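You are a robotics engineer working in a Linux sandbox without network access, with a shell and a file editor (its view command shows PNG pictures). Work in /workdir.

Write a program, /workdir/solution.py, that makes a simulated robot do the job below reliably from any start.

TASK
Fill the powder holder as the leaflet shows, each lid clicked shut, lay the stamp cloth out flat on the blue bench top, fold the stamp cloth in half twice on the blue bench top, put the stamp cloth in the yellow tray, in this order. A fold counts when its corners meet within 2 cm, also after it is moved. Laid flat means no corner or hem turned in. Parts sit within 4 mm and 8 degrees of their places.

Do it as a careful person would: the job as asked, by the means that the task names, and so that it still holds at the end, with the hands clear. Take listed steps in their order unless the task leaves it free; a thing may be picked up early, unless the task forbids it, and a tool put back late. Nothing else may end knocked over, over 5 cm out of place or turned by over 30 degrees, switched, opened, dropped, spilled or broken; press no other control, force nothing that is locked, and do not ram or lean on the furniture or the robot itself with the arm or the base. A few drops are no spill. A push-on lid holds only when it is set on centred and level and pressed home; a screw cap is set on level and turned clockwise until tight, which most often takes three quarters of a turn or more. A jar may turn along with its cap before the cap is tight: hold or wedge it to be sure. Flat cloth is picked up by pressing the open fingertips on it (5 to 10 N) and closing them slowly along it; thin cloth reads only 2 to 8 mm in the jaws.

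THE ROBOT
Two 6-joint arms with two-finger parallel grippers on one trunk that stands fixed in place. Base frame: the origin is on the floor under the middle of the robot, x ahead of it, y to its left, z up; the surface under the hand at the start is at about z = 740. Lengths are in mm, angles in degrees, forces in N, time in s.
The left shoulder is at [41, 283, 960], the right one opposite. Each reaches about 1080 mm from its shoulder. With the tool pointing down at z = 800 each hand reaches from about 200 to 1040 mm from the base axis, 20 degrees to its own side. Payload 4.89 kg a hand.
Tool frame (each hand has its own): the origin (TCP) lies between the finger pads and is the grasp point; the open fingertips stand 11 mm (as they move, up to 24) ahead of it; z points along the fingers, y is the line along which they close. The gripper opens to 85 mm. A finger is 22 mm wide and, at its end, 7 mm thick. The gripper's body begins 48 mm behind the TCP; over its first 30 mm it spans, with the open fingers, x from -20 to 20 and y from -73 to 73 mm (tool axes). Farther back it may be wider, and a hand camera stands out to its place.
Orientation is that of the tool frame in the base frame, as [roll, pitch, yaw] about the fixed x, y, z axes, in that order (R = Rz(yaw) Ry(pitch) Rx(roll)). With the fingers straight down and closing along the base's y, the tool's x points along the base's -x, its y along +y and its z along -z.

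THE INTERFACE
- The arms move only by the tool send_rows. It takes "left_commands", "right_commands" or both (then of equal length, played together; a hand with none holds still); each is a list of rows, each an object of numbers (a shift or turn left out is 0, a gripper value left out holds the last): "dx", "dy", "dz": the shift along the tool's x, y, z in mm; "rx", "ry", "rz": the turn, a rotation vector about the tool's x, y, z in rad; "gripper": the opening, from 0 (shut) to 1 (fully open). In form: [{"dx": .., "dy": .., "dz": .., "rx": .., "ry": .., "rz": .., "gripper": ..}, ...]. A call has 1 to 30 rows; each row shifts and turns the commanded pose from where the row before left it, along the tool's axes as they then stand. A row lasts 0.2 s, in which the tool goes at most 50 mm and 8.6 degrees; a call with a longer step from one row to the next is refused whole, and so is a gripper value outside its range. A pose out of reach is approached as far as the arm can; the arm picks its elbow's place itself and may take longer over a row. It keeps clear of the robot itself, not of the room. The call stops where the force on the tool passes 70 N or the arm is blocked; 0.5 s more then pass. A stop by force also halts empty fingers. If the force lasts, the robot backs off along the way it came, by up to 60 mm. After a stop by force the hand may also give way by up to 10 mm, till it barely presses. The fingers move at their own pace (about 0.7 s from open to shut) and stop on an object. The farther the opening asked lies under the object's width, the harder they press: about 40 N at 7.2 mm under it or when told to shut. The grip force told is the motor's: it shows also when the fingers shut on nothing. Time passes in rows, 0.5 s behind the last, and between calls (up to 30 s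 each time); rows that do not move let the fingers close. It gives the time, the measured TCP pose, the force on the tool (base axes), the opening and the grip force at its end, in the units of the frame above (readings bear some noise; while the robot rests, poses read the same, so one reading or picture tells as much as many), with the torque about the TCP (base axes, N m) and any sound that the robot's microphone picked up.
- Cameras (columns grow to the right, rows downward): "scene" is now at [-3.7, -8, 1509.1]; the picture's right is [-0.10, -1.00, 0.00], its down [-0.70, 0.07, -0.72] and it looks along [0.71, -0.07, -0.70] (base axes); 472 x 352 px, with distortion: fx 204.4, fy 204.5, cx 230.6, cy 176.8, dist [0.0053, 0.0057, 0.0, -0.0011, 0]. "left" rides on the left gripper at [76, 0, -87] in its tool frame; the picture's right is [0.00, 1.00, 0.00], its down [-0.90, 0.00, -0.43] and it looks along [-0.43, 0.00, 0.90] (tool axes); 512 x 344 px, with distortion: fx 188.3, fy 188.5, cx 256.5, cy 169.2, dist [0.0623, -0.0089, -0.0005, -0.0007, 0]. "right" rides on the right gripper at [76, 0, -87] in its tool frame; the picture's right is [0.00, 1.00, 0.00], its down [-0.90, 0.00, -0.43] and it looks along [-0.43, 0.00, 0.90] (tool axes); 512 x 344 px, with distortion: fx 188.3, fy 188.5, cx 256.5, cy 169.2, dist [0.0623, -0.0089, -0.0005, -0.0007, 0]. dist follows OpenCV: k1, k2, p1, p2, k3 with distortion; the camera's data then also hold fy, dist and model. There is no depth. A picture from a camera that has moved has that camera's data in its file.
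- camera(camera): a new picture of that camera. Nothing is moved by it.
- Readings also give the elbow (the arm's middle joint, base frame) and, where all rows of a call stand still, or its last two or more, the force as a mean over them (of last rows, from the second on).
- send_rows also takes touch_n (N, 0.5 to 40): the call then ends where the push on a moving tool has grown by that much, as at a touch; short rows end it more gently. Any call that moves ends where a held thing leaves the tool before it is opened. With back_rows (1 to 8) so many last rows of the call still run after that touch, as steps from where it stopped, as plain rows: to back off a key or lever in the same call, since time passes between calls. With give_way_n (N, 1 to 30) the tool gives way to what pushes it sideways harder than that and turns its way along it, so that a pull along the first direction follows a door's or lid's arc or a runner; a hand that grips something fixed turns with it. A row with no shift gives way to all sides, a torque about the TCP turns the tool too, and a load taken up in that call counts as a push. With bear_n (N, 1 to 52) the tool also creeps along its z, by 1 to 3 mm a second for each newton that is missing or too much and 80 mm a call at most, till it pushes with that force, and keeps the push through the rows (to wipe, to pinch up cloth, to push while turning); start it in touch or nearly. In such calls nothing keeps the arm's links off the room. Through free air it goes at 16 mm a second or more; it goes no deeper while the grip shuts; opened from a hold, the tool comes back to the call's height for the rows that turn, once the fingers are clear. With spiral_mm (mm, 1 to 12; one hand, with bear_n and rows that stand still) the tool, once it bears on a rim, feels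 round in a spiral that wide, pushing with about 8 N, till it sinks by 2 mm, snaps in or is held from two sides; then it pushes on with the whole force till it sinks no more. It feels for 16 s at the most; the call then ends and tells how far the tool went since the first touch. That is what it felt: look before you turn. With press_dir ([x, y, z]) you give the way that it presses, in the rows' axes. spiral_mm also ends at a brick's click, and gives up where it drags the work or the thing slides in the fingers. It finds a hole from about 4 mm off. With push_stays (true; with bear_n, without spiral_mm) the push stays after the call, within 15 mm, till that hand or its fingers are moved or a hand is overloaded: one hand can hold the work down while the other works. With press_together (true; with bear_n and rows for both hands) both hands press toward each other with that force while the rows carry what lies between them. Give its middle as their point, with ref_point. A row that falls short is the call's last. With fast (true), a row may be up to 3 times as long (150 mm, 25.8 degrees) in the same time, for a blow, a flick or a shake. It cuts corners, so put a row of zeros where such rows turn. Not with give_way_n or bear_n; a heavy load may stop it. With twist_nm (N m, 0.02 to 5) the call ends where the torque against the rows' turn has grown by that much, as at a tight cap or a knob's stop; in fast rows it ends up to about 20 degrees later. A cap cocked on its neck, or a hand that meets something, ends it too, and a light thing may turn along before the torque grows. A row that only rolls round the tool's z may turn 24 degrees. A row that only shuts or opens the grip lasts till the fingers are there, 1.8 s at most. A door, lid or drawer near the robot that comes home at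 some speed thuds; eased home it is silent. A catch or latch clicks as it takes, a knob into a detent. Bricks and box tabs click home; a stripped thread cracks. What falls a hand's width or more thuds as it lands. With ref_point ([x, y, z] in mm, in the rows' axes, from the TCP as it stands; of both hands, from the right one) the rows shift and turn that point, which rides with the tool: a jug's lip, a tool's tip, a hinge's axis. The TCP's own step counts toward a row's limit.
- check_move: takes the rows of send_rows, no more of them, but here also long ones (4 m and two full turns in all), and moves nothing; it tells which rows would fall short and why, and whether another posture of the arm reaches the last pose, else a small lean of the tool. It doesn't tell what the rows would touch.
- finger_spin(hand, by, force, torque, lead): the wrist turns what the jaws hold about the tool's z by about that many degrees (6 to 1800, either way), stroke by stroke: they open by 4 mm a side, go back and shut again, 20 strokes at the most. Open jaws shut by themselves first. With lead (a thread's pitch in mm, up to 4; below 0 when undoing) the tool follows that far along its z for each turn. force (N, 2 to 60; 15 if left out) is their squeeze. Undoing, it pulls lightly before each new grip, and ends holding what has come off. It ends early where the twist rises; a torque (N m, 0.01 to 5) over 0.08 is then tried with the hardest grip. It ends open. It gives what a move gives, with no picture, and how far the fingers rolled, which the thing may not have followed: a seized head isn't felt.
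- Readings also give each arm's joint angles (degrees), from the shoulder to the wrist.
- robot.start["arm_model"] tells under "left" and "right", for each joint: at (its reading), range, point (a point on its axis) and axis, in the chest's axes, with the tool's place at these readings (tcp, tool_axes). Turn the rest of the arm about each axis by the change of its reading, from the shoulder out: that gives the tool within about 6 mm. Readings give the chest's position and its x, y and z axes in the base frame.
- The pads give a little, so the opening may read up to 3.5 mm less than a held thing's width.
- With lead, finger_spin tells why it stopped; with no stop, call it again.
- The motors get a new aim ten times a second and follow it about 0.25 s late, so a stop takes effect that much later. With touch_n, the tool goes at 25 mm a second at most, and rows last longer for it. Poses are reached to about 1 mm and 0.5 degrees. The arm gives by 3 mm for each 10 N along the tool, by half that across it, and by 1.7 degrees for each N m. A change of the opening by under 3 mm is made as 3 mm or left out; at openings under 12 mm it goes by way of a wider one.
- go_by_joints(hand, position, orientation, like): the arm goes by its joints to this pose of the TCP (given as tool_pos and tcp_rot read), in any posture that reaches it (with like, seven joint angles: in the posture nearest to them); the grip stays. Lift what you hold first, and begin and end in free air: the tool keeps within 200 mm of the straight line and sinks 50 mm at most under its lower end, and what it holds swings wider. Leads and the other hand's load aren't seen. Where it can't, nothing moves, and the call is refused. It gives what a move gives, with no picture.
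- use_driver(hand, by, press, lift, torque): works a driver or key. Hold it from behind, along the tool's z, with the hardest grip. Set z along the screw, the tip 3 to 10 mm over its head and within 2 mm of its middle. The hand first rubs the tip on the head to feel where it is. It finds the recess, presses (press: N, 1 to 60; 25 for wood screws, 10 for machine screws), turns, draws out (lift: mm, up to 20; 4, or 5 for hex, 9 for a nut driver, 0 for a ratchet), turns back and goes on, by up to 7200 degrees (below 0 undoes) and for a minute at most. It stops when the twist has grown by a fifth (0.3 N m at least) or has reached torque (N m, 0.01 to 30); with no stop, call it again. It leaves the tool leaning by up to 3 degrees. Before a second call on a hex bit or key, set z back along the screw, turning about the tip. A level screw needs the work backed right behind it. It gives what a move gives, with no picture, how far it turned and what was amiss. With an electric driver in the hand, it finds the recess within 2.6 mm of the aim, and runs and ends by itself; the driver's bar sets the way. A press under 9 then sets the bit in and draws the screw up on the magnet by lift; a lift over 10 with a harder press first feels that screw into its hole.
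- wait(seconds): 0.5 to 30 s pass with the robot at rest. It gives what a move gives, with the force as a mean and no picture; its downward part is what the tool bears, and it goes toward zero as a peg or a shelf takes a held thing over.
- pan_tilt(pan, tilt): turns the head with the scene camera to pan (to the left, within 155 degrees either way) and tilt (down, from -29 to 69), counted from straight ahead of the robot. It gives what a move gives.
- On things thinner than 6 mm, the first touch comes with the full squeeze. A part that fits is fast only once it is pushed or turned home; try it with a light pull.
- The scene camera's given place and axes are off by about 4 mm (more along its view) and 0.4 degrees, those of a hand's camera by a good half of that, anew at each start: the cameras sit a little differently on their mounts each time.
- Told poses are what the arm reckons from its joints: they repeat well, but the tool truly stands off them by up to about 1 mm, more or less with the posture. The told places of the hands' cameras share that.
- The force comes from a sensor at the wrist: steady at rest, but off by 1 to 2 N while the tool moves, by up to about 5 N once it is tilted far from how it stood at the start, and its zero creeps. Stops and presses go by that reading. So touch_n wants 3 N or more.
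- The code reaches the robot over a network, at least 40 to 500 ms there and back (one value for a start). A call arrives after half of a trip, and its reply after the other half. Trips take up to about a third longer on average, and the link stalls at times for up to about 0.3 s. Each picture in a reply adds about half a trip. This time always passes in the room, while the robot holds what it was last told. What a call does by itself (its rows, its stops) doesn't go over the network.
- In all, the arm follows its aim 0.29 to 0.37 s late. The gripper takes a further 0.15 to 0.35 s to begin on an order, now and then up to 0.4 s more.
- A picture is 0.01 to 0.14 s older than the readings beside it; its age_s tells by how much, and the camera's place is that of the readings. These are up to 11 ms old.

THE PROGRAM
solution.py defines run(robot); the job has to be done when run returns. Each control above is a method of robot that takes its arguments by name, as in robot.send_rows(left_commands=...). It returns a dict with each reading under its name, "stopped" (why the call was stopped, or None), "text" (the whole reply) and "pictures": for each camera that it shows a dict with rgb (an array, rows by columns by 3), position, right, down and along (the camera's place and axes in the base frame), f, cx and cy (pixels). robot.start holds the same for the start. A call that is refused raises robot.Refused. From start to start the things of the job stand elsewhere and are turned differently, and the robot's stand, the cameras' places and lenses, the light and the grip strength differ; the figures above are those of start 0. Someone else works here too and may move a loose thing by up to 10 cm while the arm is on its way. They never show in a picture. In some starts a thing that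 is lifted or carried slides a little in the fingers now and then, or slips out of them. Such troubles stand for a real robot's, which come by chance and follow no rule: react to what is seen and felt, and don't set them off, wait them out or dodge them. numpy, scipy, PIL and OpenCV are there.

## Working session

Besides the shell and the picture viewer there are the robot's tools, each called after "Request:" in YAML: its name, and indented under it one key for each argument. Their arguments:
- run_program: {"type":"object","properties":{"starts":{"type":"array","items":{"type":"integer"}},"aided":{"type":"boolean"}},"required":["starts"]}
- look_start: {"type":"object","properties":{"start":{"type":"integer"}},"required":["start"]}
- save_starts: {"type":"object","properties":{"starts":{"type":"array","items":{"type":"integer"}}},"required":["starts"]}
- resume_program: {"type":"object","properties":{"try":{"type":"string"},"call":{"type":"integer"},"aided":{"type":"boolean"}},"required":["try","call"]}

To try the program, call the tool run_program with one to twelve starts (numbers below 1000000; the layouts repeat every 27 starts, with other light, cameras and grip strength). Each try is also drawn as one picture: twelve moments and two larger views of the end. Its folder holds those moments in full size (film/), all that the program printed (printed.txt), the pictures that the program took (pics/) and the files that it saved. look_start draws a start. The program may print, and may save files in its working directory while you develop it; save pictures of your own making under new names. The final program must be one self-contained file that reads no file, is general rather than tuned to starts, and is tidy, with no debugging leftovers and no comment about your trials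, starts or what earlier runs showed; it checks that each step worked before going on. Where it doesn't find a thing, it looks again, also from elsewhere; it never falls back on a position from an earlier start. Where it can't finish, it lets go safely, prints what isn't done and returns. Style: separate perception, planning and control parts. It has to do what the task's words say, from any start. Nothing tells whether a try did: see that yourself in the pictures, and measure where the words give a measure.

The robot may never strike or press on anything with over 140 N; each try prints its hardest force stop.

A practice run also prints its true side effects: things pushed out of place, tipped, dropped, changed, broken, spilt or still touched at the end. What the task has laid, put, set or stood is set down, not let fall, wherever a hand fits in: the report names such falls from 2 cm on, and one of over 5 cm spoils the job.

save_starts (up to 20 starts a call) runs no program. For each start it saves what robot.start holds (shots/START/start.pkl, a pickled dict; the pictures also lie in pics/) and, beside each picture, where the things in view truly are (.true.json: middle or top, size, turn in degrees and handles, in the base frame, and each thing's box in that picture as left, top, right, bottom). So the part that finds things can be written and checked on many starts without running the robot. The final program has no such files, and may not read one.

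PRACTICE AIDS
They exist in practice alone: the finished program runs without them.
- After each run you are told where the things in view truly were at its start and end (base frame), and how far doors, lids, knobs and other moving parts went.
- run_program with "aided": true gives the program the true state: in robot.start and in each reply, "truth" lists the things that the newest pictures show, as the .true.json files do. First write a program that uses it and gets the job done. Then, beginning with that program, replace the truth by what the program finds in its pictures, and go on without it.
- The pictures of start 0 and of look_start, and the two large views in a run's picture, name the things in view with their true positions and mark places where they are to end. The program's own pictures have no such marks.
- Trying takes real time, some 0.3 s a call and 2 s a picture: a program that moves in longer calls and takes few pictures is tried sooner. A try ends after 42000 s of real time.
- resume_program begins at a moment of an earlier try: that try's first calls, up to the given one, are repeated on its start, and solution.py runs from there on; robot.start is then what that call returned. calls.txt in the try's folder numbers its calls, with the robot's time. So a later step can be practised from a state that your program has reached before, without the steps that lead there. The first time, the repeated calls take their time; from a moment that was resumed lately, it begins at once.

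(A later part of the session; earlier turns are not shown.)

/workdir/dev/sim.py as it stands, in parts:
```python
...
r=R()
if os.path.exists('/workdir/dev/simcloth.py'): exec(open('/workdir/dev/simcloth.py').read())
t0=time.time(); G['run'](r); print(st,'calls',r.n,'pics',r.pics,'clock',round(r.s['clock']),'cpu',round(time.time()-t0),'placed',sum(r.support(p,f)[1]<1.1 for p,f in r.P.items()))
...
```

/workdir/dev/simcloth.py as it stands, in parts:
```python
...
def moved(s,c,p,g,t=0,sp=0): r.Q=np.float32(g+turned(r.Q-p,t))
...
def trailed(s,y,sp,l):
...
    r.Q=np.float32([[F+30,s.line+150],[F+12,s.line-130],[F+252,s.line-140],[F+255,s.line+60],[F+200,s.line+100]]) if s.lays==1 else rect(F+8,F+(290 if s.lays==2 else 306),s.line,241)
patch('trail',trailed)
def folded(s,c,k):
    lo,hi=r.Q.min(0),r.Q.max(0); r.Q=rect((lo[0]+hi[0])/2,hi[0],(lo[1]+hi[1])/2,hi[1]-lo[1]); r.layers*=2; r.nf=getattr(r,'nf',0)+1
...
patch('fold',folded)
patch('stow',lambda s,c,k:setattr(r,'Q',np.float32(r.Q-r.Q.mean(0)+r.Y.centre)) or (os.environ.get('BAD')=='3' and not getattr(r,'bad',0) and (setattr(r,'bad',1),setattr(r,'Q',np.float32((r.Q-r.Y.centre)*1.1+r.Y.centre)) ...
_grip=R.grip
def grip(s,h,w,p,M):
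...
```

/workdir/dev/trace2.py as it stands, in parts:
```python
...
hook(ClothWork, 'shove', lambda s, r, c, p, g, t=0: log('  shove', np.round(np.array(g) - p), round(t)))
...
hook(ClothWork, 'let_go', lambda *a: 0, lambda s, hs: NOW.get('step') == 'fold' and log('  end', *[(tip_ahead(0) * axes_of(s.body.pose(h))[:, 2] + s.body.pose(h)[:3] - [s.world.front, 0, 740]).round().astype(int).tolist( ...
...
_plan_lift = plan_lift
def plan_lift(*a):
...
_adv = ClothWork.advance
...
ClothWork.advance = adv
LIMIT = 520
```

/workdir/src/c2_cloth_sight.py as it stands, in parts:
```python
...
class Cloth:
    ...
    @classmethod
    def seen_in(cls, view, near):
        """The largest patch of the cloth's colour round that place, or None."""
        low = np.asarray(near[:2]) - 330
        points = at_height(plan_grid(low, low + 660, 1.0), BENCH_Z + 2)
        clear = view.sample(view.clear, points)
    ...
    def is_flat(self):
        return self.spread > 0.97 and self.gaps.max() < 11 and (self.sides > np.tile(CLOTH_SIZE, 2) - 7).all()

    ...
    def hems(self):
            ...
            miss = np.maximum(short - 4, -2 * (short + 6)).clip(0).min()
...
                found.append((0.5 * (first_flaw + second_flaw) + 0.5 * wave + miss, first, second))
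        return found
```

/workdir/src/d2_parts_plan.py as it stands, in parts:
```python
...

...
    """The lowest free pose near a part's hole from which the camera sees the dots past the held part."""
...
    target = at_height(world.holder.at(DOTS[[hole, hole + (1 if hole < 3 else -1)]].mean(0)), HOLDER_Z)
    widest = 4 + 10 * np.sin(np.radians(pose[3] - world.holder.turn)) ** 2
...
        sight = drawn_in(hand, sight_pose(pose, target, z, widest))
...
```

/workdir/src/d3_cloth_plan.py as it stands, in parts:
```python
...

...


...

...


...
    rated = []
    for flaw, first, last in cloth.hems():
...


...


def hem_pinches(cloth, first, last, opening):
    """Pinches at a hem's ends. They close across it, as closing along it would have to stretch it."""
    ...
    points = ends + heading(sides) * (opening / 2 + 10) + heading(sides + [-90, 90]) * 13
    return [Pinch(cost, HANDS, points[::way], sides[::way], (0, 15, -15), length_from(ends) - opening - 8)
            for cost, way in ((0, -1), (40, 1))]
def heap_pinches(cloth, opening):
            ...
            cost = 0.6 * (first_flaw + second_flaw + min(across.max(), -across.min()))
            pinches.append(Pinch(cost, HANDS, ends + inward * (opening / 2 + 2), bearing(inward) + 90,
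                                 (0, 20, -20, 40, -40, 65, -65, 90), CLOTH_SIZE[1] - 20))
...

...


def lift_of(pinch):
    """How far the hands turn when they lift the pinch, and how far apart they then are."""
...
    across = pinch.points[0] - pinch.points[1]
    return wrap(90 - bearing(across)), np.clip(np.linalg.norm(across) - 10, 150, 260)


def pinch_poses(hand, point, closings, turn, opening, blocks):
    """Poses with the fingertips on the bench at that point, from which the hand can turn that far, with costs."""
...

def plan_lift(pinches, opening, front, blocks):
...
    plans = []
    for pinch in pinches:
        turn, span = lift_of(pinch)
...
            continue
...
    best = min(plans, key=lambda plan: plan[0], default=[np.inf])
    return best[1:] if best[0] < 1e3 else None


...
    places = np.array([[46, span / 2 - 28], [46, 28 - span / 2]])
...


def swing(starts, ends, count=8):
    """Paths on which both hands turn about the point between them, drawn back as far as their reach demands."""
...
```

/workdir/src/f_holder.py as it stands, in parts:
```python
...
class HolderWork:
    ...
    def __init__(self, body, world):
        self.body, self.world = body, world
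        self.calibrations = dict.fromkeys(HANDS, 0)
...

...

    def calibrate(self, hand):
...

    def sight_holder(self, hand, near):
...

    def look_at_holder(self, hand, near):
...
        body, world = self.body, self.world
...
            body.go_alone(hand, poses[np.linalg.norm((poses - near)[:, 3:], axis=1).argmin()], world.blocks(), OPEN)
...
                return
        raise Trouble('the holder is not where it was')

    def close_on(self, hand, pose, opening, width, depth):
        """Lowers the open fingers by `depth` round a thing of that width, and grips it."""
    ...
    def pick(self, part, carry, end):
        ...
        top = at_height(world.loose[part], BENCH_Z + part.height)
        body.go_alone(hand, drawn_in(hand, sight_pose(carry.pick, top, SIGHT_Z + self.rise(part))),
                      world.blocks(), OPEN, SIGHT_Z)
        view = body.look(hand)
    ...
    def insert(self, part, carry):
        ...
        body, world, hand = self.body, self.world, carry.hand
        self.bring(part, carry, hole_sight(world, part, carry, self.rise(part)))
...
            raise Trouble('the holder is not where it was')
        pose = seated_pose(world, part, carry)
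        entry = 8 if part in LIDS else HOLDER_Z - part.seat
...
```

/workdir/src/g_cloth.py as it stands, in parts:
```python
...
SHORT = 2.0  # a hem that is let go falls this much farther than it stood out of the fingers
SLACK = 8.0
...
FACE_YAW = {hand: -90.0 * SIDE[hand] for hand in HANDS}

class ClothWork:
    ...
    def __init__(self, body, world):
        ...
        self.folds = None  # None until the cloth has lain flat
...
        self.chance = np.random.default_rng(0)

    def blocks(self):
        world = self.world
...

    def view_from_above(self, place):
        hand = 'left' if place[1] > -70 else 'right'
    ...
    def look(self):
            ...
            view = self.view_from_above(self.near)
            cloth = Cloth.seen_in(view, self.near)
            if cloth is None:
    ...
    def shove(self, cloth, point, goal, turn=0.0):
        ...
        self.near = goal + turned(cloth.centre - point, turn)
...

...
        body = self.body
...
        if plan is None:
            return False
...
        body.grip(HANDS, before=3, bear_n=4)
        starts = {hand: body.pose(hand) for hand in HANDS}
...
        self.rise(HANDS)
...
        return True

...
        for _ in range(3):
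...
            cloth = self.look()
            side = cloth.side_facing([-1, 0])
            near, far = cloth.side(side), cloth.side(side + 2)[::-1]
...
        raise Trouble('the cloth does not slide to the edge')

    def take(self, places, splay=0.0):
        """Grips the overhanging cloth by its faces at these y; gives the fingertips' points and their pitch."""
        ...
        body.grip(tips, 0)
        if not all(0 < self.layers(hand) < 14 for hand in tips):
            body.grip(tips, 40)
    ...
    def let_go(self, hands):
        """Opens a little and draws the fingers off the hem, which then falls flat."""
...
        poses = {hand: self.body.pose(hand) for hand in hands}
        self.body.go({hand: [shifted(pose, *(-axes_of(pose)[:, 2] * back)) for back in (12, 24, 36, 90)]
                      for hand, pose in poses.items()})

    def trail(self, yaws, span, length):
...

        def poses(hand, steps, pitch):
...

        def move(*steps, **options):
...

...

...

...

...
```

View /workdir/tmp/a.png

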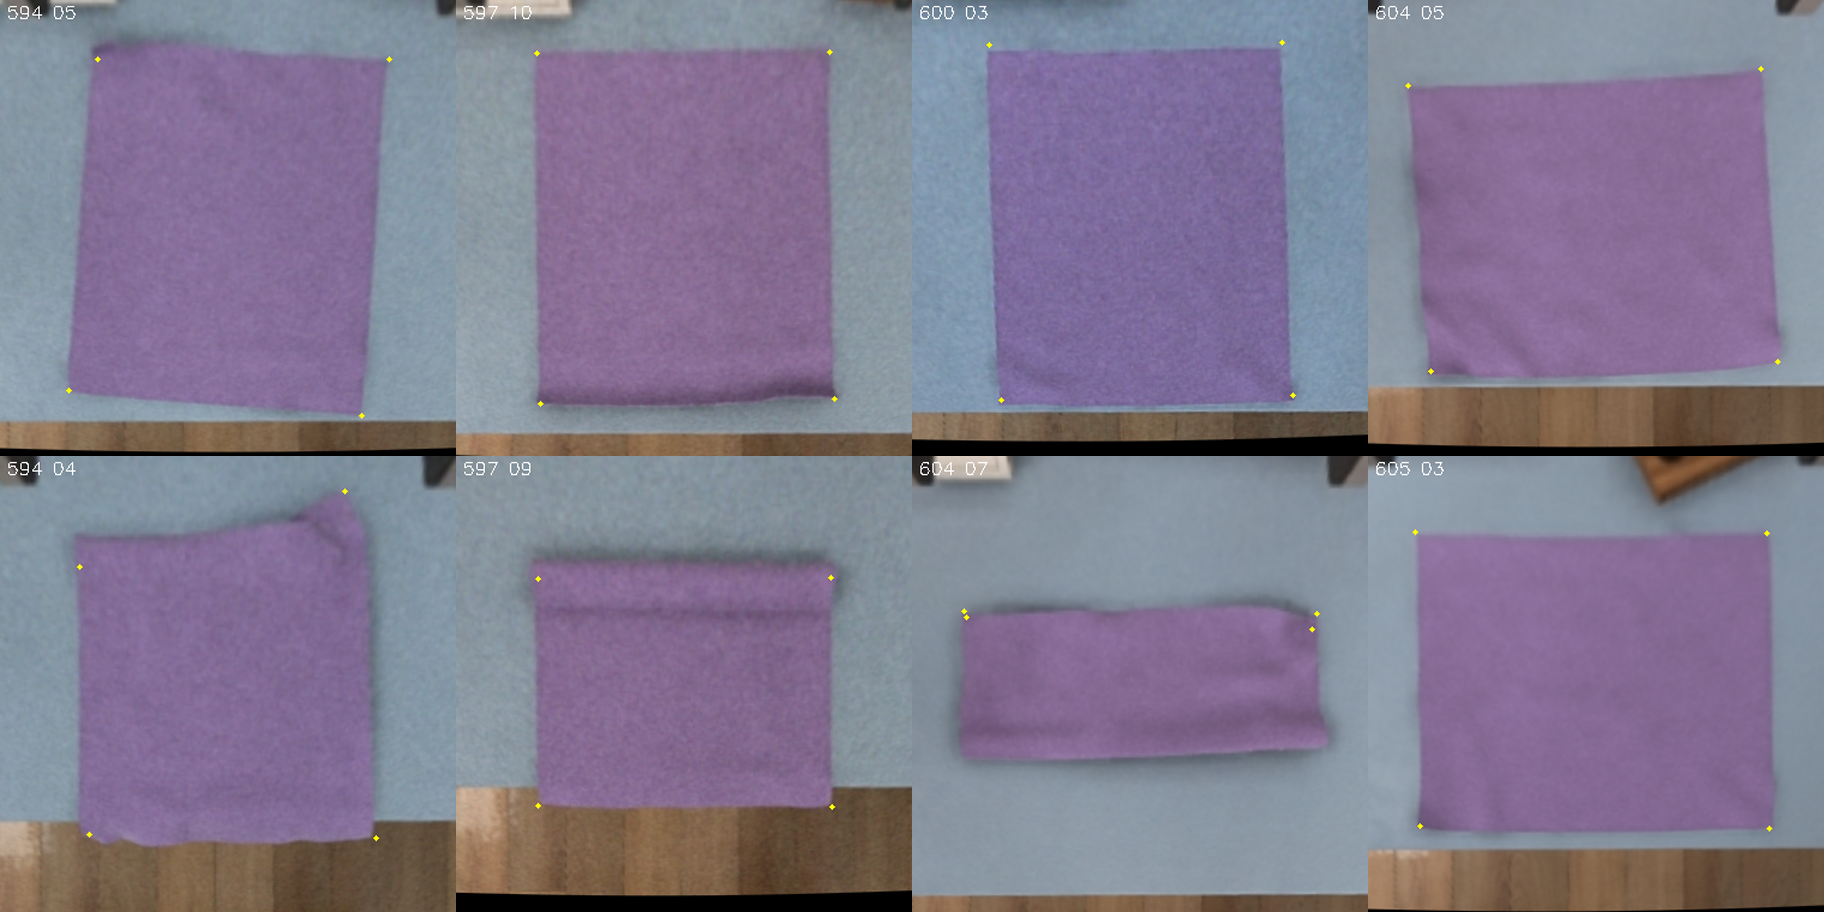

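```bash
cd /workdir; cp src/g_cloth.py dev/g_cloth_017.py.txt; python3 - <<'E'
exec(open('/workdir/dev/ed.py').read())
# ---------------- holder
s=open('/workdir/src/f_holder.py').read()
a=s.index('    def sight_holder('); b=s.index('    def close_on(')
s=s[:a]+'''    def sight_holder(self, hand, near):
        """Finds the holder's exact place in a new picture; tells whether it shows where it was."""
        holder = fit_holder(self.body.look(hand), self.world.holder, near[:2])
        self.world.holder = holder or self.world.holder
        return holder is not None

    def look_at_holder(self, hand, near):
        """Sights the holder near a pose, from a second place too if need be."""
        body, world = self.body, self.world
        dots = at_height(world.holder.at(DOTS), HOLDER_Z)
        order = np.argsort(np.linalg.norm(dots - near[:3], axis=1) + [200, 0, 0, 0, 0, 200])
        stations = (look_poses(hand, dots[k], SIGHT_Z + rise, world.blocks()) for k, rise in zip(order, (20, 50) * 3))
        for poses in itertools.islice(filter(len, stations), 3):
            body.go_alone(hand, poses[np.linalg.norm((poses - near)[:, 3:], axis=1).argmin()], world.blocks(), OPEN)
            if self.sight_holder(hand, near):
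                return
        raise Trouble('the holder is not where it was')

'''+s[b:]
open('/workdir/src/f_holder.py','w').write(s)
sub('f_holder.py','''        self.calibrations = dict.fromkeys(HANDS, 0)
''','''        self.calibrations = dict.fromkeys(HANDS, 0)
        self.tries = collections.Counter()

    def rise(self, part):
        """How much higher the camera stands for a part, so that each new try has a new view."""
        return 16.0 * ((self.tries[part] - 1) % 3)
''')
sub('f_holder.py','''sight_pose(carry.pick, top, SIGHT_Z), world.blocks(), OPEN, SIGHT_Z)''','''drawn_in(hand, sight_pose(carry.pick, top, SIGHT_Z + self.rise(part))),
                      world.blocks(), OPEN, SIGHT_Z)''')
sub('f_holder.py','''hole_sight(world, part, carry, load_balls(part, carry.pick)))
        self.sight_holder(hand, world.seat(part))
''','''hole_sight(world, part, carry, self.rise(part)))
        if not self.sight_holder(hand, world.seat(part)):
            raise Trouble('the holder is not where it was')
''')
sub('f_holder.py','''        world = self.world
        if part in world.unshut:''','''        world = self.world
        self.tries[part] += 1
        if part in world.unshut:''')
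sub('d2_parts_plan.py','def hole_sight(world, part, carry, load):','def hole_sight(world, part, carry, rise):')
sub('d2_parts_plan.py','hand, pose, hole = carry.hand, carry.place, part.hole','hand, pose, hole, load = carry.hand, carry.place, part.hole, load_balls(part, carry.pick)')
sub('d2_parts_plan.py','for z in np.arange(826, 900, 6):','for z in np.arange(826 + rise, 900, 6):')
# ---------------- cloth sight
sub('c2_cloth_sight.py','self.gaps.max() < 9 and','self.gaps.max() < 11 and')
sub('c2_cloth_sight.py','if wave < 28 and miss < 30:','if wave < 38 and miss < 30:')
sub('c2_cloth_sight.py','0.7 * wave + miss','0.5 * wave + miss')
# ---------------- cloth plan
s=open('/workdir/src/d3_cloth_plan.py').read()
s=s.replace('''# `points` and `closings` (the bearings along which the fingers close) are the left hand's, then the right hand's;
# `length` is how far the cloth will hang down from them.
Pinch = collections.namedtuple('Pinch', 'cost points closings swerves length')
''','''# `closings` are the bearings along which the fingers close; `length` is how far the cloth will hang down from them.
Pinch = collections.namedtuple('Pinch', 'cost hands points closings swerves length')
FAR, LEFT, NEAR, RIGHT = range(4)
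# The way of a hem that is folded over, in shares of its length: low, so that it never pulls on what lies.
FOLD_WAY = np.array([[0, 0.05], [0.04, 0.1], [0.12, 0.18], [0.22, 0.27], [0.32, 0.34], [0.42, 0.38], [0.52, 0.37],
                     [0.62, 0.32], [0.72, 0.25], [0.82, 0.17], [0.91, 0.09], [0.97, 0.035], [1, 0]])
''')
s=s.replace('''def hem_pinches(''','''def quarter(degrees):
    """Which of FAR, LEFT, NEAR and RIGHT lies that way."""
    return round(degrees / 90) % 4


def best_hem(cloth, doubts):
    """The likeliest whole hem, given how doubtful each quarter is, as (quarter, first, last); or None."""
    rated = []
    for flaw, first, last in cloth.hems():
        facing = quarter(bearing(cloth.outline[last] - cloth.outline[first]) - 90)
        rated.append((flaw + doubts[facing], facing, first, last))
    return min(rated)[1:] if rated and min(rated)[0] < 24 else None


def walls_of(tray):
    return [Block(tray.at(side * (tray.half - 3)), tray.top, np.where(side, 3, tray.half), tray.turn)
            for side in np.array([[1, 0], [0, 1], [-1, 0], [0, -1]])]


def hem_pinches(''')
s=s.replace("return [Pinch(cost, points[::way],","return [Pinch(cost, HANDS, points[::way],")
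s=s.replace("pinches.append(Pinch(cost, ends + inward","pinches.append(Pinch(cost, HANDS, ends + inward")
a=s.index('def lift_of('); b=s.index('def pinch_poses(')
s=s[:a]+'''def corner_pinches(cloth, way, opening):
    """Pinches for one hand at the cloth's points, those that lie farthest that way first."""
    indices = [index for index, _ in cloth.points()] or cloth.ends
    return [Pinch((cloth.centre - cloth.outline[index]) @ way, [hand], [cloth.outline[index] + inward * (opening / 2 + 6)],
                  [bearing(inward) + 90], (0, 20, -20, 45, -45, 90), CLOTH_SIZE[0])
            for index in indices for inward in cloth.wedge(index, 32)[1:] for hand in HANDS]


def lift_of(pinch):
    """How far the hands turn when they lift the pinch, and how far apart they then are."""
    if len(pinch.hands) == 1:
        return 0.0, 150.0
    across = pinch.points[0] - pinch.points[1]
    return wrap(90 - bearing(across)), np.clip(np.linalg.norm(across) - 10, 150, 260)


'''+s[b:]
a=s.index('def plan_lift('); b=s.index('def swing(')
s=s[:a]+'''def plan_lift(pinches, opening, front, blocks):
    """The best of the pinches that the hands can make, and their poses; or None."""
    plans = []
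    for pinch in pinches:
        turn, span = lift_of(pinch)
        poses, costs = zip(*(pinch_poses(hand, point, closing + np.array(pinch.swerves), turn, opening, blocks)
                             for hand, point, closing in zip(pinch.hands, pinch.points, pinch.closings)))
        if not all(map(len, poses)) or abs(turn) > 120 or min(x for x, _ in pinch.points) < front + 6:
            continue
        total = costs[0]
        if len(poses) == 2:
            pairs = poses[0][:, None], poses[1][None]
            lifted = (p * np.eye(6)[3] + [front, SIDE[hand] * span / 2, TRAVEL_Z, turn, 0, 0] for hand, p in zip(HANDS, pairs))
            apart = np.minimum(hands_apart(*pairs, opening=60) - 5, hands_apart(*lifted, opening=0))
            total = costs[0][:, None] + costs[1] + 0.5 * np.maximum(50 - apart, 0) + 1e4 * (apart < 12)
        best = np.unravel_index(total.argmin(), total.shape)
        plans.append((pinch.cost + 0.3 * total[best] + 0.25 * abs(turn), pinch,
                      {hand: options[k] for hand, options, k in zip(pinch.hands, poses, best)}))
    best = min(plans, key=lambda plan: plan[0], default=[np.inf])
    return best[1:] if best[0] < 1e3 else None


def plan_tow(ends, goal, blocks):
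    """The hands' first and last poses for drawing a hem square to `goal` by its ends; None if they cannot."""
    turn, span = wrap(-90 - bearing(ends[1] - ends[0])), np.linalg.norm(ends[1] - ends[0])
    places = np.array([[46, span / 2 - 28], [46, 28 - span / 2]])
    starts, goals = ({hand: np.array([*place, BENCH_Z + tip_ahead(0), yaw, 0, 0]) for hand, place in zip(HANDS, pair)}
                     for pair, yaw in ((ends.mean(0) + turned(places, -turn), -turn), (goal + places, 0)))
    free = all(within_reach(hand, shifted(starts[hand], dz=75))
               and clearance(hand, traced([starts[hand], goals[hand]]), 0, blocks).min() > 4 for hand in HANDS)
    return (starts, goals) if free else None


'''+s[b:]
open('/workdir/src/d3_cloth_plan.py','w').write(s)
# ---------------- cloth control
s=open('/workdir/src/g_cloth.py').read()
def cut(s,first,nxt,new):
    a=s.index(first); b=s.index(nxt) if nxt else len(s); return s[:a]+new+s[b:]
s=s.replace('SLACK = 10.0\n','SLACK = 8.0\n')
s=cut(s,'        self.hems_face = 0.0','    def view_from_above','''        self.open_sides = []  # the bearing of each fold's open side
        self.doubts = np.zeros(4)  # how unlikely it is that the FAR, LEFT, NEAR or RIGHT side is a whole hem
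        self.attempts = self.hem_lays = 0
        self.chance = np.random.default_rng(0)

    def blocks(self):
        world = self.world
        return [block for block in world.blocks() if block not in (world.heap, world.tray)] + walls_of(world.tray)

''')
s=s.replace("        self.hems_face += turn\n","        self.open_sides = [way + turn for way in self.open_sides]\n")
s=cut(s,'    def tow(','    def take(','''    def tow(self, cloth, ends):
        """Draws a single layer by the ends of a hem until that stands out over the edge; tells whether it could."""
        body = self.body
        goal = np.array([self.world.front - SHEET_OVERHANG, np.clip(ends[:, 1].mean(), self.line - 50, self.line + 50)])
        plan = plan_tow(ends, goal, self.blocks())
        if plan is None:
            return False
        self.touch_down(plan[0], 0)
        body.grip(HANDS, before=3, bear_n=4)
        starts = {hand: body.pose(hand) for hand in HANDS}
        goals = {hand: shifted(pose, dz=starts[hand][2] - pose[2]) for hand, pose in plan[1].items()}
        body.go(swing(starts, goals, 4), step=8, swing=5, bear_n=4)
        self.rise(HANDS)
        self.near = goal + [np.linalg.norm(cloth.centre - ends.mean(0)), 0]
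        return True

    def offer(self, cloth, side):
        """Slides that side squarely over the front edge; gives its ends and those of the opposite side, left first."""
        edge = self.world.front - (PACK_OVERHANG if self.folds else SHEET_OVERHANG)
        near, depths = cloth.side(side), cloth.sides[[side - 1, (side + 1) % 4]]
        for _ in range(3):
            if self.folds or not self.tow(cloth, near):
                self.shove(cloth, near.mean(0), np.array([edge, self.line]), wrap(-90 - bearing(near[1] - near[0])))
            cloth = self.look()
            side = cloth.side_facing([-1, 0])
            near, far = cloth.side(side), cloth.side(side + 2)[::-1]
            undrooped = (depths / np.linalg.norm(near - far, axis=1)).clip(1, 1.1)
            near = far + (near - far) * undrooped[:, None]
            if np.abs(near[:, 0] - edge).max() < 6:
                return near, far
        raise Trouble('the cloth does not slide to the edge')

''')
s=s.replace("0 < self.layers(hand) < 12","0 < self.layers(hand) < 14")
s=s.replace("        self.body.grip(hands, 16)\n","        self.body.grip(hands, 14 + max(map(self.body.width, hands)))\n")
s=cut(s,'    def trail(','    def bring_near(','''    def trail(self, yaws, span, length):
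        """Lifts the cloth till it hangs by that length, and lays it down by drawing it in over the front edge."""
        body, front, far, hands = self.body, self.world.front, length + 8, list(yaws)

        def poses(hand, steps, pitch):
            y = self.line + SIDE[hand] * span / 2
            return np.array([tip_pose([front + x, y, BENCH_Z + z], pitch, yaws[hand]) for x, z in steps])

        def move(*steps, **options):
            pitch = first_reachable(hands, (0, 10, 20, 30, 40), lambda hand, pitch: poses(hand, steps, pitch))
            arrived = body.go({hand: poses(hand, steps, pitch) for hand in hands}, **options)
            return arrived and all(self.layers(hand) for hand in hands)

        top, over_edge = max(length, 250) + 50, False
        if len(hands) == 1:
            body.go({hand: drawn_in(hand, shifted(body.pose(hand), dz=200)) for hand in hands}, step=30)
            move((45, 410), step=30)
        else:
            body.go(swing({h: body.pose(h) for h in HANDS}, {h: poses(h, [(45, 150)], 0)[0] for h in HANDS}), step=30)
            if move((45, top), step=35):
                span = min(span + 100, CLOTH_SIZE[0])
                move((45, top), step=4, touch_n=4)
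                span = body.pose('left')[1] - body.pose('right')[1] - 6
                over_edge = move((-35, top - 15), (-35, 80), step=35)
        for _ in range(2):
            if move(*([(40, 45)] if over_edge else [(45, top), (110, top / 2)]), step=35):
                break
        for _ in range(2):
            if move((far - 22, 25), (far, 8), step=24):
                break
        self.near = np.array([front + 25 + length / 2, self.line])

    def lay_by_pinch(self, pinches, opening):
        """Pinches the cloth and lays it out from there; tells whether any of the pinches was within reach."""
        body = self.body
        pinches = [pinch._replace(cost=pinch.cost + self.chance.uniform(0, 6 * self.attempts - 6)) for pinch in pinches]
        plan = plan_lift(pinches, opening, self.world.front, self.blocks())
        if plan is None:
            return False
        pinch, poses = plan
        self.touch_down(poses, opening)
        closing = [{'dx': 0.1 * (-1) ** k, 'gripper': width / OPEN}
                   for k, width in enumerate(np.arange(opening - 5, 13, -5))]
        body.send(dict.fromkeys(poses, [{'dz': 0.0}] * 4 + closing + [{'gripper': 0.0}, {'dz': 0.0}]), bear_n=7)
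        holding = all(self.layers(hand) for hand in poses)
        if holding:
            turn, span = lift_of(pinch)
            body.go({hand: [shifted(body.pose(hand), dz=z) for z in (15, 35, 60)] for hand in poses})
            self.trail({hand: pose[3] + turn for hand, pose in poses.items()}, span, pinch.length)
            self.doubts, self.hem_lays = np.array([25.0, 0, -12, 0]), 0
        body.grip(poses, opening, before=3, bear_n=5)
        if holding:
            body.go({hand: wiped(hand, body.pose(hand), opening) for hand in poses}, step=6, bear_n=5)
        self.rise(poses)
        return True

    def lay_by_hem(self, cloth, ends):
        """Takes a hem that faces the robot by its faces, and lays the cloth out from it; tells whether it could."""
        length = length_from(ends)
        if not self.tow(cloth, ends):
            return False
        self.hem_lays += 1
        self.doubts = np.array([25.0, 0, 22 * self.hem_lays - 12, 0])
        ends = self.look().overhang(self.world.front)
        if ends is None or ends[0, 1] - ends[1, 1] < 170:
            return True
        tips, pitch = self.take({hand: end[1] - 17 * SIDE[hand] for hand, end in zip(HANDS, ends)})
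        self.doubts[[LEFT, RIGHT]] = [10 * min(self.body.width(hand), 3) - 20 for hand in HANDS]
        self.body.go({hand: [tip_pose(tips[hand] + [x, 0, z], share * pitch, FACE_YAW[hand])
                             for x, z, share in ((0, 25, 0.9), (20, 100, 0.4))] for hand in HANDS}, step=30)
        self.trail(FACE_YAW, tips['left'][1] - tips['right'][1], length - SHEET_OVERHANG - 1)
        self.let_go(HANDS)
        return True

    def spread_out(self, cloth):
        """Does the most promising thing toward a flat cloth."""
        if self.open_sides:
            self.doubts = np.where(np.arange(4) == quarter(self.open_sides[0]), -25.0, 25.0)
        way = heading(self.open_sides or [self.chance.uniform(0, 360)]).sum(0)
        self.attempts += 1
        opening = self.chance.choice([36, 44, 52]) if self.attempts > 3 else 44
        hem = best_hem(cloth, self.doubts + self.chance.uniform(0, 2 * self.attempts, 4) - self.attempts)
        if cloth.overhang(self.world.front) is not None:
            return self.shove(cloth, cloth.centre, cloth.centre + [45, 0])
        if cloth.spread < 0.285 or self.attempts % 9 == 0 or self.world.tray.gap(cloth.centre) < 0:
            point, done = cloth.centre, self.lay_by_pinch(corner_pinches(cloth, way, opening), opening)
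        elif hem is None:
            point, done = cloth.centre, self.lay_by_pinch(heap_pinches(cloth, opening), opening)
        else:
            facing, first, last = hem
            ends = cloth.outline[[first, last]]
            point, done = ends.mean(0), (facing == NEAR and not self.open_sides and self.lay_by_hem(cloth, ends)
                                         or self.lay_by_pinch(hem_pinches(cloth, first, last, opening), opening))
        if done:
            self.open_sides = []
        else:
            self.bring_near(cloth, point)

''')
s=cut(s,'    def fold(','    def sight_tray(','''    def fold(self, cloth, side):
        """Carries that side of the cloth over to the opposite one."""
        near, far = self.offer(cloth, side)
        splay = np.clip((190 - (near[0, 1] - near[1, 1])) / 5, 0, 14)
        insets = {hand: 28 if self.folds and SIDE[hand] * heading(self.open_sides[0])[1] < 0 else 18 for hand in HANDS}
        tips, pitch = self.take({hand: end[1] - insets[hand] * SIDE[hand] for hand, end in zip(HANDS, near)}, splay)
        carries = {hand: at_height(end + (tips[hand][:2] - start) * [-1, 1] - [SHORT, 0], BENCH_Z + 10) - tips[hand]
                   for hand, start, end in zip(HANDS, near, far)}

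        def path(hand, last_pitch):
            points = tips[hand] + FOLD_WAY[:, :1] * carries[hand] + FOLD_WAY[:, 1:] * carries[hand][0] * UP
            pitches = np.interp(FOLD_WAY[:, 0], [0, 0.45, 0.9], [pitch, max(last_pitch, 0), last_pitch])
            return np.array([tip_pose(p, a, FACE_YAW[hand], splay) for p, a in zip(points, pitches)])

        last_pitch = first_reachable(HANDS, LAST_PITCHES, path)
        self.open_sides.append(0.0)
        self.body.go({hand: path(hand, last_pitch) for hand in HANDS}, step=18)
        self.let_go(HANDS)
        self.near = (3 * far + near).mean(0) / 4

''')
s=s.replace("FACE_YAW = {","LAST_PITCHES = (0, 10, 20, 30)\nFACE_YAW = {")
s=s.replace('''        cloth, ends = self.offer(cloth, cloth.side(side))
        tips, pitch = self.take({hand: ends[:, 1].mean()})
''','''        near, far = self.offer(cloth, side)
        tips, pitch = self.take({hand: near[:, 1].mean()})
''')
s=s.replace("length = cloth.side(cloth.side_facing([1, 0]))[:, 0].mean() - tip[0]","length = far[:, 0].mean() - tip[0]")
s=s.replace("turned(cloth.centre - tip[:2], turn)","turned((near + far).mean(0) / 2 - tip[:2], turn)")
s=cut(s,'    def advance(',None,'''    def advance(self):
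        """Looks how far the cloth has come and takes the next step; tells whether it lies folded in the tray."""
        cloth = self.look()
        if cloth.is_flat() and (self.folds == 0 or cloth.outline[:, 0].min() > self.world.front - 6):
            self.folds, self.open_sides, self.attempts, self.hem_lays = 0, [], 0, 0
            self.fold(cloth, cloth.side_facing([-1, 0]))
        elif self.folds in (0, 1) and self.open_sides and cloth.is_folded(1, SLACK):
            self.folds, self.open_sides = 1, self.open_sides[:1]
            self.fold(cloth, cloth.side_facing([-1, 0.5], (1, 3)))
        elif self.folds in (1, 2) and cloth.is_folded(2, SLACK + 2 * (self.folds == 2)):
            self.folds = 2
            if self.world.tray.gap(cloth.outline).max() < 0:
                return True
            self.stow(cloth, cloth.side_facing(heading(self.open_sides[0])))
        elif cloth.is_flat():
            self.shove(cloth, cloth.centre, cloth.centre + [self.world.front + 8 - cloth.outline[:, 0].min(), 0])
        else:
            self.folds = None
            self.spread_out(cloth)
        return False
''')
open('/workdir/src/g_cloth.py','w').write(s)
sub('h_main.py',"['cloth'], 30)","['cloth'], 70)")
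# ---------------- dev
s=open('/workdir/dev/trace2.py').read()
s=s.replace("hook(ClothWork, 'tow', lambda s, r, c, p, g, t, sp: log('  tow', np.round(np.array(g) - p), round(t)))","hook(ClothWork, 'tow', lambda s, r, c, e: r or log('  tow refused'))\nhook(ClothWork, 'let_go', lambda *a: 0, lambda s, hs: NOW.get('step') == 'fold' and log('  end', *[(tip_ahead(0) * axes_of(s.body.pose(h))[:, 2] + s.body.pose(h)[:3] - [s.world.front, 0, 740]).round().astype(int).tolist() + [round(-s.body.pose(h)[5] * SIDE[h] * -1), s.body.width(h)] for h in hs]))\nif START % 2: LAST_PITCHES = (-20, -10) + LAST_PITCHES")
s=s.replace("lambda *a, n_=n_: log(n_.upper()))","lambda *a, n_=n_: (log(n_.upper()), NOW.update(step=n_)))")
s=s.replace("('hem' if len(r[0].swerves) == 3 else 'heap', r[0].points.round().tolist(), [r[1][h][3:5].round().tolist() for h in HANDS])","({3: 'hem', 6: 'corner', 8: 'heap'}[len(r[0].swerves)], (np.round(r[0].points) - [round(a[2]), 0]).tolist(), [r[1][h][3:5].round().tolist() for h in r[1]])")
s=s.replace("log('  trail', round(sp), '->', round(s.body.pose('left')[1] - s.body.pose('right')[1]), round(l), NOW.get('w'), W_(s))","log('  trail', NOW.get('w'), W_(s) if np.ptp([NOW['w'], W_(s)], axis=0).max() > 1 else '')")
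s=s.replace("LIMIT = 380","LIMIT = 520")
open('/workdir/dev/trace2.py','w').write(s)
s=open('/workdir/dev/simcloth.py').read()
s=s.replace("patch('shove',moved); patch('tow',moved)","patch('shove',moved); patch('tow',lambda s,c,e:moved(s,c,e.mean(0),np.array([F-20,np.clip(e[:,1].mean(),s.line-50,s.line+50)]),wrap(-90-bearing(e[1]-e[0]))))")
s=s.replace("def trailed(s,y,sp,l):\n","def trailed(s,y,sp,l):\n    s.lays=getattr(s,'lays',0)+1; r.layers=1\n    if len(y)==1: s.lays=0; r.Q=np.float32([[F+290,s.line],[F+100,s.line+100],[F+20,s.line+10],[F+120,s.line-110]]); return\n")
s=s.replace("r.layers*=2\n","r.layers*=2; r.nf=getattr(r,'nf',0)+1\n    if r.nf==int(os.environ.get('BAD',0)): r.Q[:2,0]-=16; s.lays=1\n")
s=s.replace("r.Y.centre)))\n","r.Y.centre)) or (os.environ.get('BAD')=='3' and not getattr(r,'bad',0) and (setattr(r,'bad',1),setattr(r,'Q',np.float32((r.Q-r.Y.centre)*1.1+r.Y.centre)))))\n")
open('/workdir/dev/simcloth.py','w').write(s)
E
bash dev/build.sh dev/trace.py dev/trace2.py dev/dbg.py; for b in 0 1 2 3; do BAD=$b SKIP=1 N=8 timeout 250 dev/dry.sh 5 6; done; sed -n '/STOW/,$p' /tmp/mock/start5/log.txt | cut -c1-150 | head -20; grep -h '  end' /tmp/mock/start[56]/log.txt
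```

```text
call 76 right out of reach [826. -53. 856.  87.   8.  20.] [819.  78.] ['advance', 'fold', 'let_go']
5 calls 93 pics 18 clock 224 cpu 19 placed 10
6 calls 93 pics 18 clock 226 cpu 15 placed 10
call 122 right out of reach [825. -53. 856.  87.   8.  20.] [819.  78.] ['advance', 'fold', 'let_go']
5 calls 139 pics 23 clock 328 cpu 21 placed 10
6 calls 139 pics 23 clock 330 cpu 20 placed 10
call 76 right out of reach [826. -53. 856.  87.   8.  20.] [819.  78.] ['advance', 'fold', 'let_go']
call 161 right out of reach [825. -53. 856.  87.   8.  20.] [819.  78.] ['advance', 'fold', 'let_go']
5 calls 178 pics 27 clock 421 cpu 25 placed 10
6 calls 178 pics 27 clock 419 cpu 22 placed 10
call 76 right out of reach [826. -53. 856.  87.   8.  20.] [819.  78.] ['advance', 'fold', 'let_go']
call 223 right out of reach [826. -53. 856.  87.   8.  20.] [819.  78.] ['advance', 'fold', 'let_go']
5 calls 239 pics 34 clock 566 cpu 28 placed 10
    if self.body.state['clock'] - NOW['t0'] > LIMIT: raise RuntimeError('time limit')
RuntimeError: time limit
6 calls 239 pics 34 clock 567 cpu 29 placed 10
    if self.body.state['clock'] - NOW['t0'] > LIMIT: raise RuntimeError('time limit')
RuntimeError: time limit
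STOW
  shove [-180.0, -74.0] 90
L09 p17 t198 0.245 [148,119,147,119] g2 | 
  take 65 [4.8] [0]
L10 p18 t224 0.289 [160,129,160,129] g2 | 
  pinch ('corner', [[184.0, -406.0]], [[-45.0, 0.0]])
  trail [44.00000000000001, 4.8] 
L11 p19 t252 0.389 [201,213,119,155] g3 | 
  pinch ('heap', [[261.0, 9.0], [124.0, -74.0]], [[-176.0, 0.0], [81.0, 10.0]])
  trail [1.2, 1.2] 
L12 p20 t285 0.807 [222,234,279,239] g22 | 
  pinch ('hem', [[239.0, -95.0], [27.0, -87.0]], [[-3.0, 10.0], [-1.0, 20.0]])
  trail [1.2, 1.2] 
L13 p21 t318 0.940 [280,240,280,240] g2 | 
LAY_BY_HEM
L14 p22 t331 0.941 [281,240,281,240] g2 | 
  take 65 [1.2, 1.2] [0, 0]
  trail [1.2, 1.2] 
L15 p23 t360 0.994 [297,240,296,240] g2 | 
FOLD
  end [259, 112, 10, 0, 1.2] [259, -92, 10, 0, 1.2]
  end [186, 66, 10, -20, 2.4] [187, -36, 10, -20, 2.4]
  end [259, 112, 10, 0, 1.2] [259, -92, 10, 0, 1.2]
  end [259, 112, 10, 0, 1.2] [259, -92, 10, 0, 1.2]
  end [186, 66, 10, -20, 2.4] [187, -36, 10, -20, 2.4]
  end [258, 112, 10, 10, 1.2] [258, -92, 10, 10, 1.2]
  end [186, 66, 10, 0, 2.4] [187, -36, 10, 0, 2.4]
  end [258, 112, 10, 10, 1.2] [258, -92, 10, 10, 1.2]
  end [259, 112, 10, 10, 1.2] [257, -92, 10, 10, 1.2]
  end [186, 66, 10, 0, 2.4] [186, -36, 10, 0, 2.4]
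```

```bash
cd /workdir; python3 - <<'E'
exec(open('/workdir/dev/ed.py').read())
sub('g_cloth.py','''        self.body.go({hand: [shifted(pose, *(-axes_of(pose)[:, 2] * back)) for back in (12, 24, 36, 90)]
                      for hand, pose in poses.items()})''','''        self.body.go({hand: [drawn_in(hand, shifted(pose, *(-axes_of(pose)[:, 2] * back))) for back in (12, 24, 36, 90)]
                      for hand, pose in poses.items()})''')
sub('g_cloth.py','Cloth.seen_in(view, self.near)','Cloth.seen_in(view, self.near, BENCH_Z + (7 if world.tray.gap(self.near) < 0 else 2))')
sub('c2_cloth_sight.py','def seen_in(cls, view, near):','def seen_in(cls, view, near, z):')
sub('c2_cloth_sight.py','1.0), BENCH_Z + 2)','1.0), z)')
E
bash dev/build.sh dev/trace.py dev/trace2.py dev/dbg.py; TMO=250 N=4 timeout 560 dev/dry.sh 2 12 13 14 15 16 17 18 19 20 21 22
```

```text
2 calls 255 pics 60 clock 539 cpu 50 placed 10
12 calls 267 pics 61 clock 568 cpu 62 placed 10
13 calls 255 pics 60 clock 538 cpu 48 placed 10
14 calls 255 pics 60 clock 543 cpu 50 placed 10
15 calls 265 pics 61 clock 570 cpu 49 placed 10
16 calls 256 pics 60 clock 536 cpu 43 placed 10
17 calls 255 pics 60 clock 531 cpu 46 placed 10
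18 calls 256 pics 60 clock 542 cpu 48 placed 10
19 calls 265 pics 61 clock 561 cpu 44 placed 10
20 calls 255 pics 60 clock 545 cpu 43 placed 10
21 calls 255 pics 60 clock 535 cpu 54 placed 10
22 calls 265 pics 61 clock 562 cpu 49 placed 10
```

```bash
cd /workdir && ls src dev && wc -l src/*.py solution.py && cat dev/build.sh && cat dev/trace2.py && cat dev/cl.sh
```

```text
dev:
base0.py
body0.py
bot1.py
build.sh
cam0.py
cl.sh
clothlib.py
dbg.py
devlib.py
devtail.py
dry.sh
e1.py
e10.py
e2.py
e3.py
e4.py
e5.py
e6.py
e7.py
e8.py
e9.py
ed.py
f1.py
g_cloth_015.py.txt
g_cloth_017.py.txt
kin.py
lab.py
mock0.py
mock1.py
mock2.py
mock3.py
sim.py
simcloth.py
trace.py
trace2.py

src:
a_geometry.py
b_view.py
c1_parts_sight.py
c2_cloth_sight.py
c3_world.py
d1_space.py
d2_parts_plan.py
d3_cloth_plan.py
e_body.py
f_holder.py
g_cloth.py
h_main.py
   160 src/a_geometry.py
    88 src/b_view.py
   208 src/c1_parts_sight.py
   105 src/c2_cloth_sight.py
    60 src/c3_world.py
    64 src/d1_space.py
   210 src/d2_parts_plan.py
   174 src/d3_cloth_plan.py
   107 src/e_body.py
   227 src/f_holder.py
   320 src/g_cloth.py
    39 src/h_main.py
  1878 solution.py
  3640 total
cd /workdir; cat src/*.py dev/devlib.py "$@" dev/devtail.py > solution.py
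# ---- cloth tracing
def seen_(self, c):
    b = self.body; name = f'{N[0]:02d}'; N[0] += 1
    snap(b, b.view, name, c.centre); t = truth(b).get('stamp cloth'); s = ''
    if t:
        q = np.array(t['own_corners']); d = lambda i, j: int(np.linalg.norm(q[i] - q[j]))
        s = f"{(q - [TRUE['blue bench top']['top'][0] - 269, 0, 740]).astype(int).tolist()} open {t['lies_open']} top {t['top_z'] - 740:.0f} d {[d(0,1), d(1,2), d(2,3), d(3,0), d(0,2), d(1,3)]} e {self.world.front - TRUE['blue bench top']['top'][0] + 269:.1f}"
    log(f"L{name} p{len(PICS)} t{b.state['clock']:.0f} {c.spread:.3f} {c.sides.round().astype(int).tolist()} g{c.gaps.max():.0f} | {s}".replace(', ', ','))
hook(ClothWork, 'look', seen_)
hook(ClothWork, '__init__', lambda s, r, *a: log('CLOTH line', s.line, 'mounts', list(s.body.mount)))
W_ = lambda s: [s.body.width(h) for h in HANDS]
hook(ClothWork, 'take', lambda s, r, *a: log('  take', r[1], [s.body.width(h) for h in r[0]], [round(s.body.force(h)[2]) for h in r[0]]))
hook(ClothWork, 'shove', lambda s, r, c, p, g, t=0: log('  shove', np.round(np.array(g) - p), round(t)))
hook(ClothWork, 'tow', lambda s, r, c, e: r or log('  tow refused'))
hook(ClothWork, 'let_go', lambda *a: 0, lambda s, hs: NOW.get('step') == 'fold' and log('  end', *[(tip_ahead(0) * axes_of(s.body.pose(h))[:, 2] + s.body.pose(h)[:3] - [s.world.front, 0, 740]).round().astype(int).tolist() + [round(-s.body.pose(h)[5] * SIDE[h] * -1), s.body.width(h)] for h in hs]))
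if START % 2: LAST_PITCHES = (-20, -10) + LAST_PITCHES
hook(ClothWork, 'trail', lambda s, r, y, sp, l: log('  trail', NOW.get('w'), W_(s) if np.ptp([NOW['w'], W_(s)], axis=0).max() > 1 else ''), lambda s, *a: NOW.update(w=W_(s)))
_plan_lift = plan_lift
def plan_lift(*a):
    r = _plan_lift(*a); log('  pinch', r and ({3: 'hem', 6: 'corner', 8: 'heap'}[len(r[0].swerves)], (np.round(r[0].points) - [round(a[2]), 0]).tolist(), [r[1][h][3:5].round().tolist() for h in r[1]])); return r
for n_ in ('fold', 'stow', 'lay_by_hem', 'bring_near'): hook(ClothWork, n_, lambda *a: 0, lambda *a, n_=n_: (log(n_.upper()), NOW.update(step=n_)))
_adv = ClothWork.advance
def adv(self):
    NOW.setdefault('t0', self.body.state['clock'])
    if self.body.state['clock'] - NOW['t0'] > LIMIT: raise RuntimeError('time limit')
    r = _adv(self)
    if r: log('DONE')
    return r
ClothWork.advance = adv
LIMIT = 520
#!/bin/bash
# cloth part of logs: dev/cl.sh RUN START...
r=$1; shift; for s in "$@"; do echo == $s; sed -n '/CLOTH line/,$p' /workdir/runs/${r}_start$s/log.txt | grep -v -E '^  File|^    [a-z~^ ]|Traceback|^END|^$|^survey|^CLOTH|Runtime' | sed -E 's/ e -?[0-9.]+$//; s/ p[0-9]+ t/ t/; s/\.0\b//g; s/, /,/g; s/ open / o/; s/ top / h/' | cut -c1-${W:-200}; done
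```

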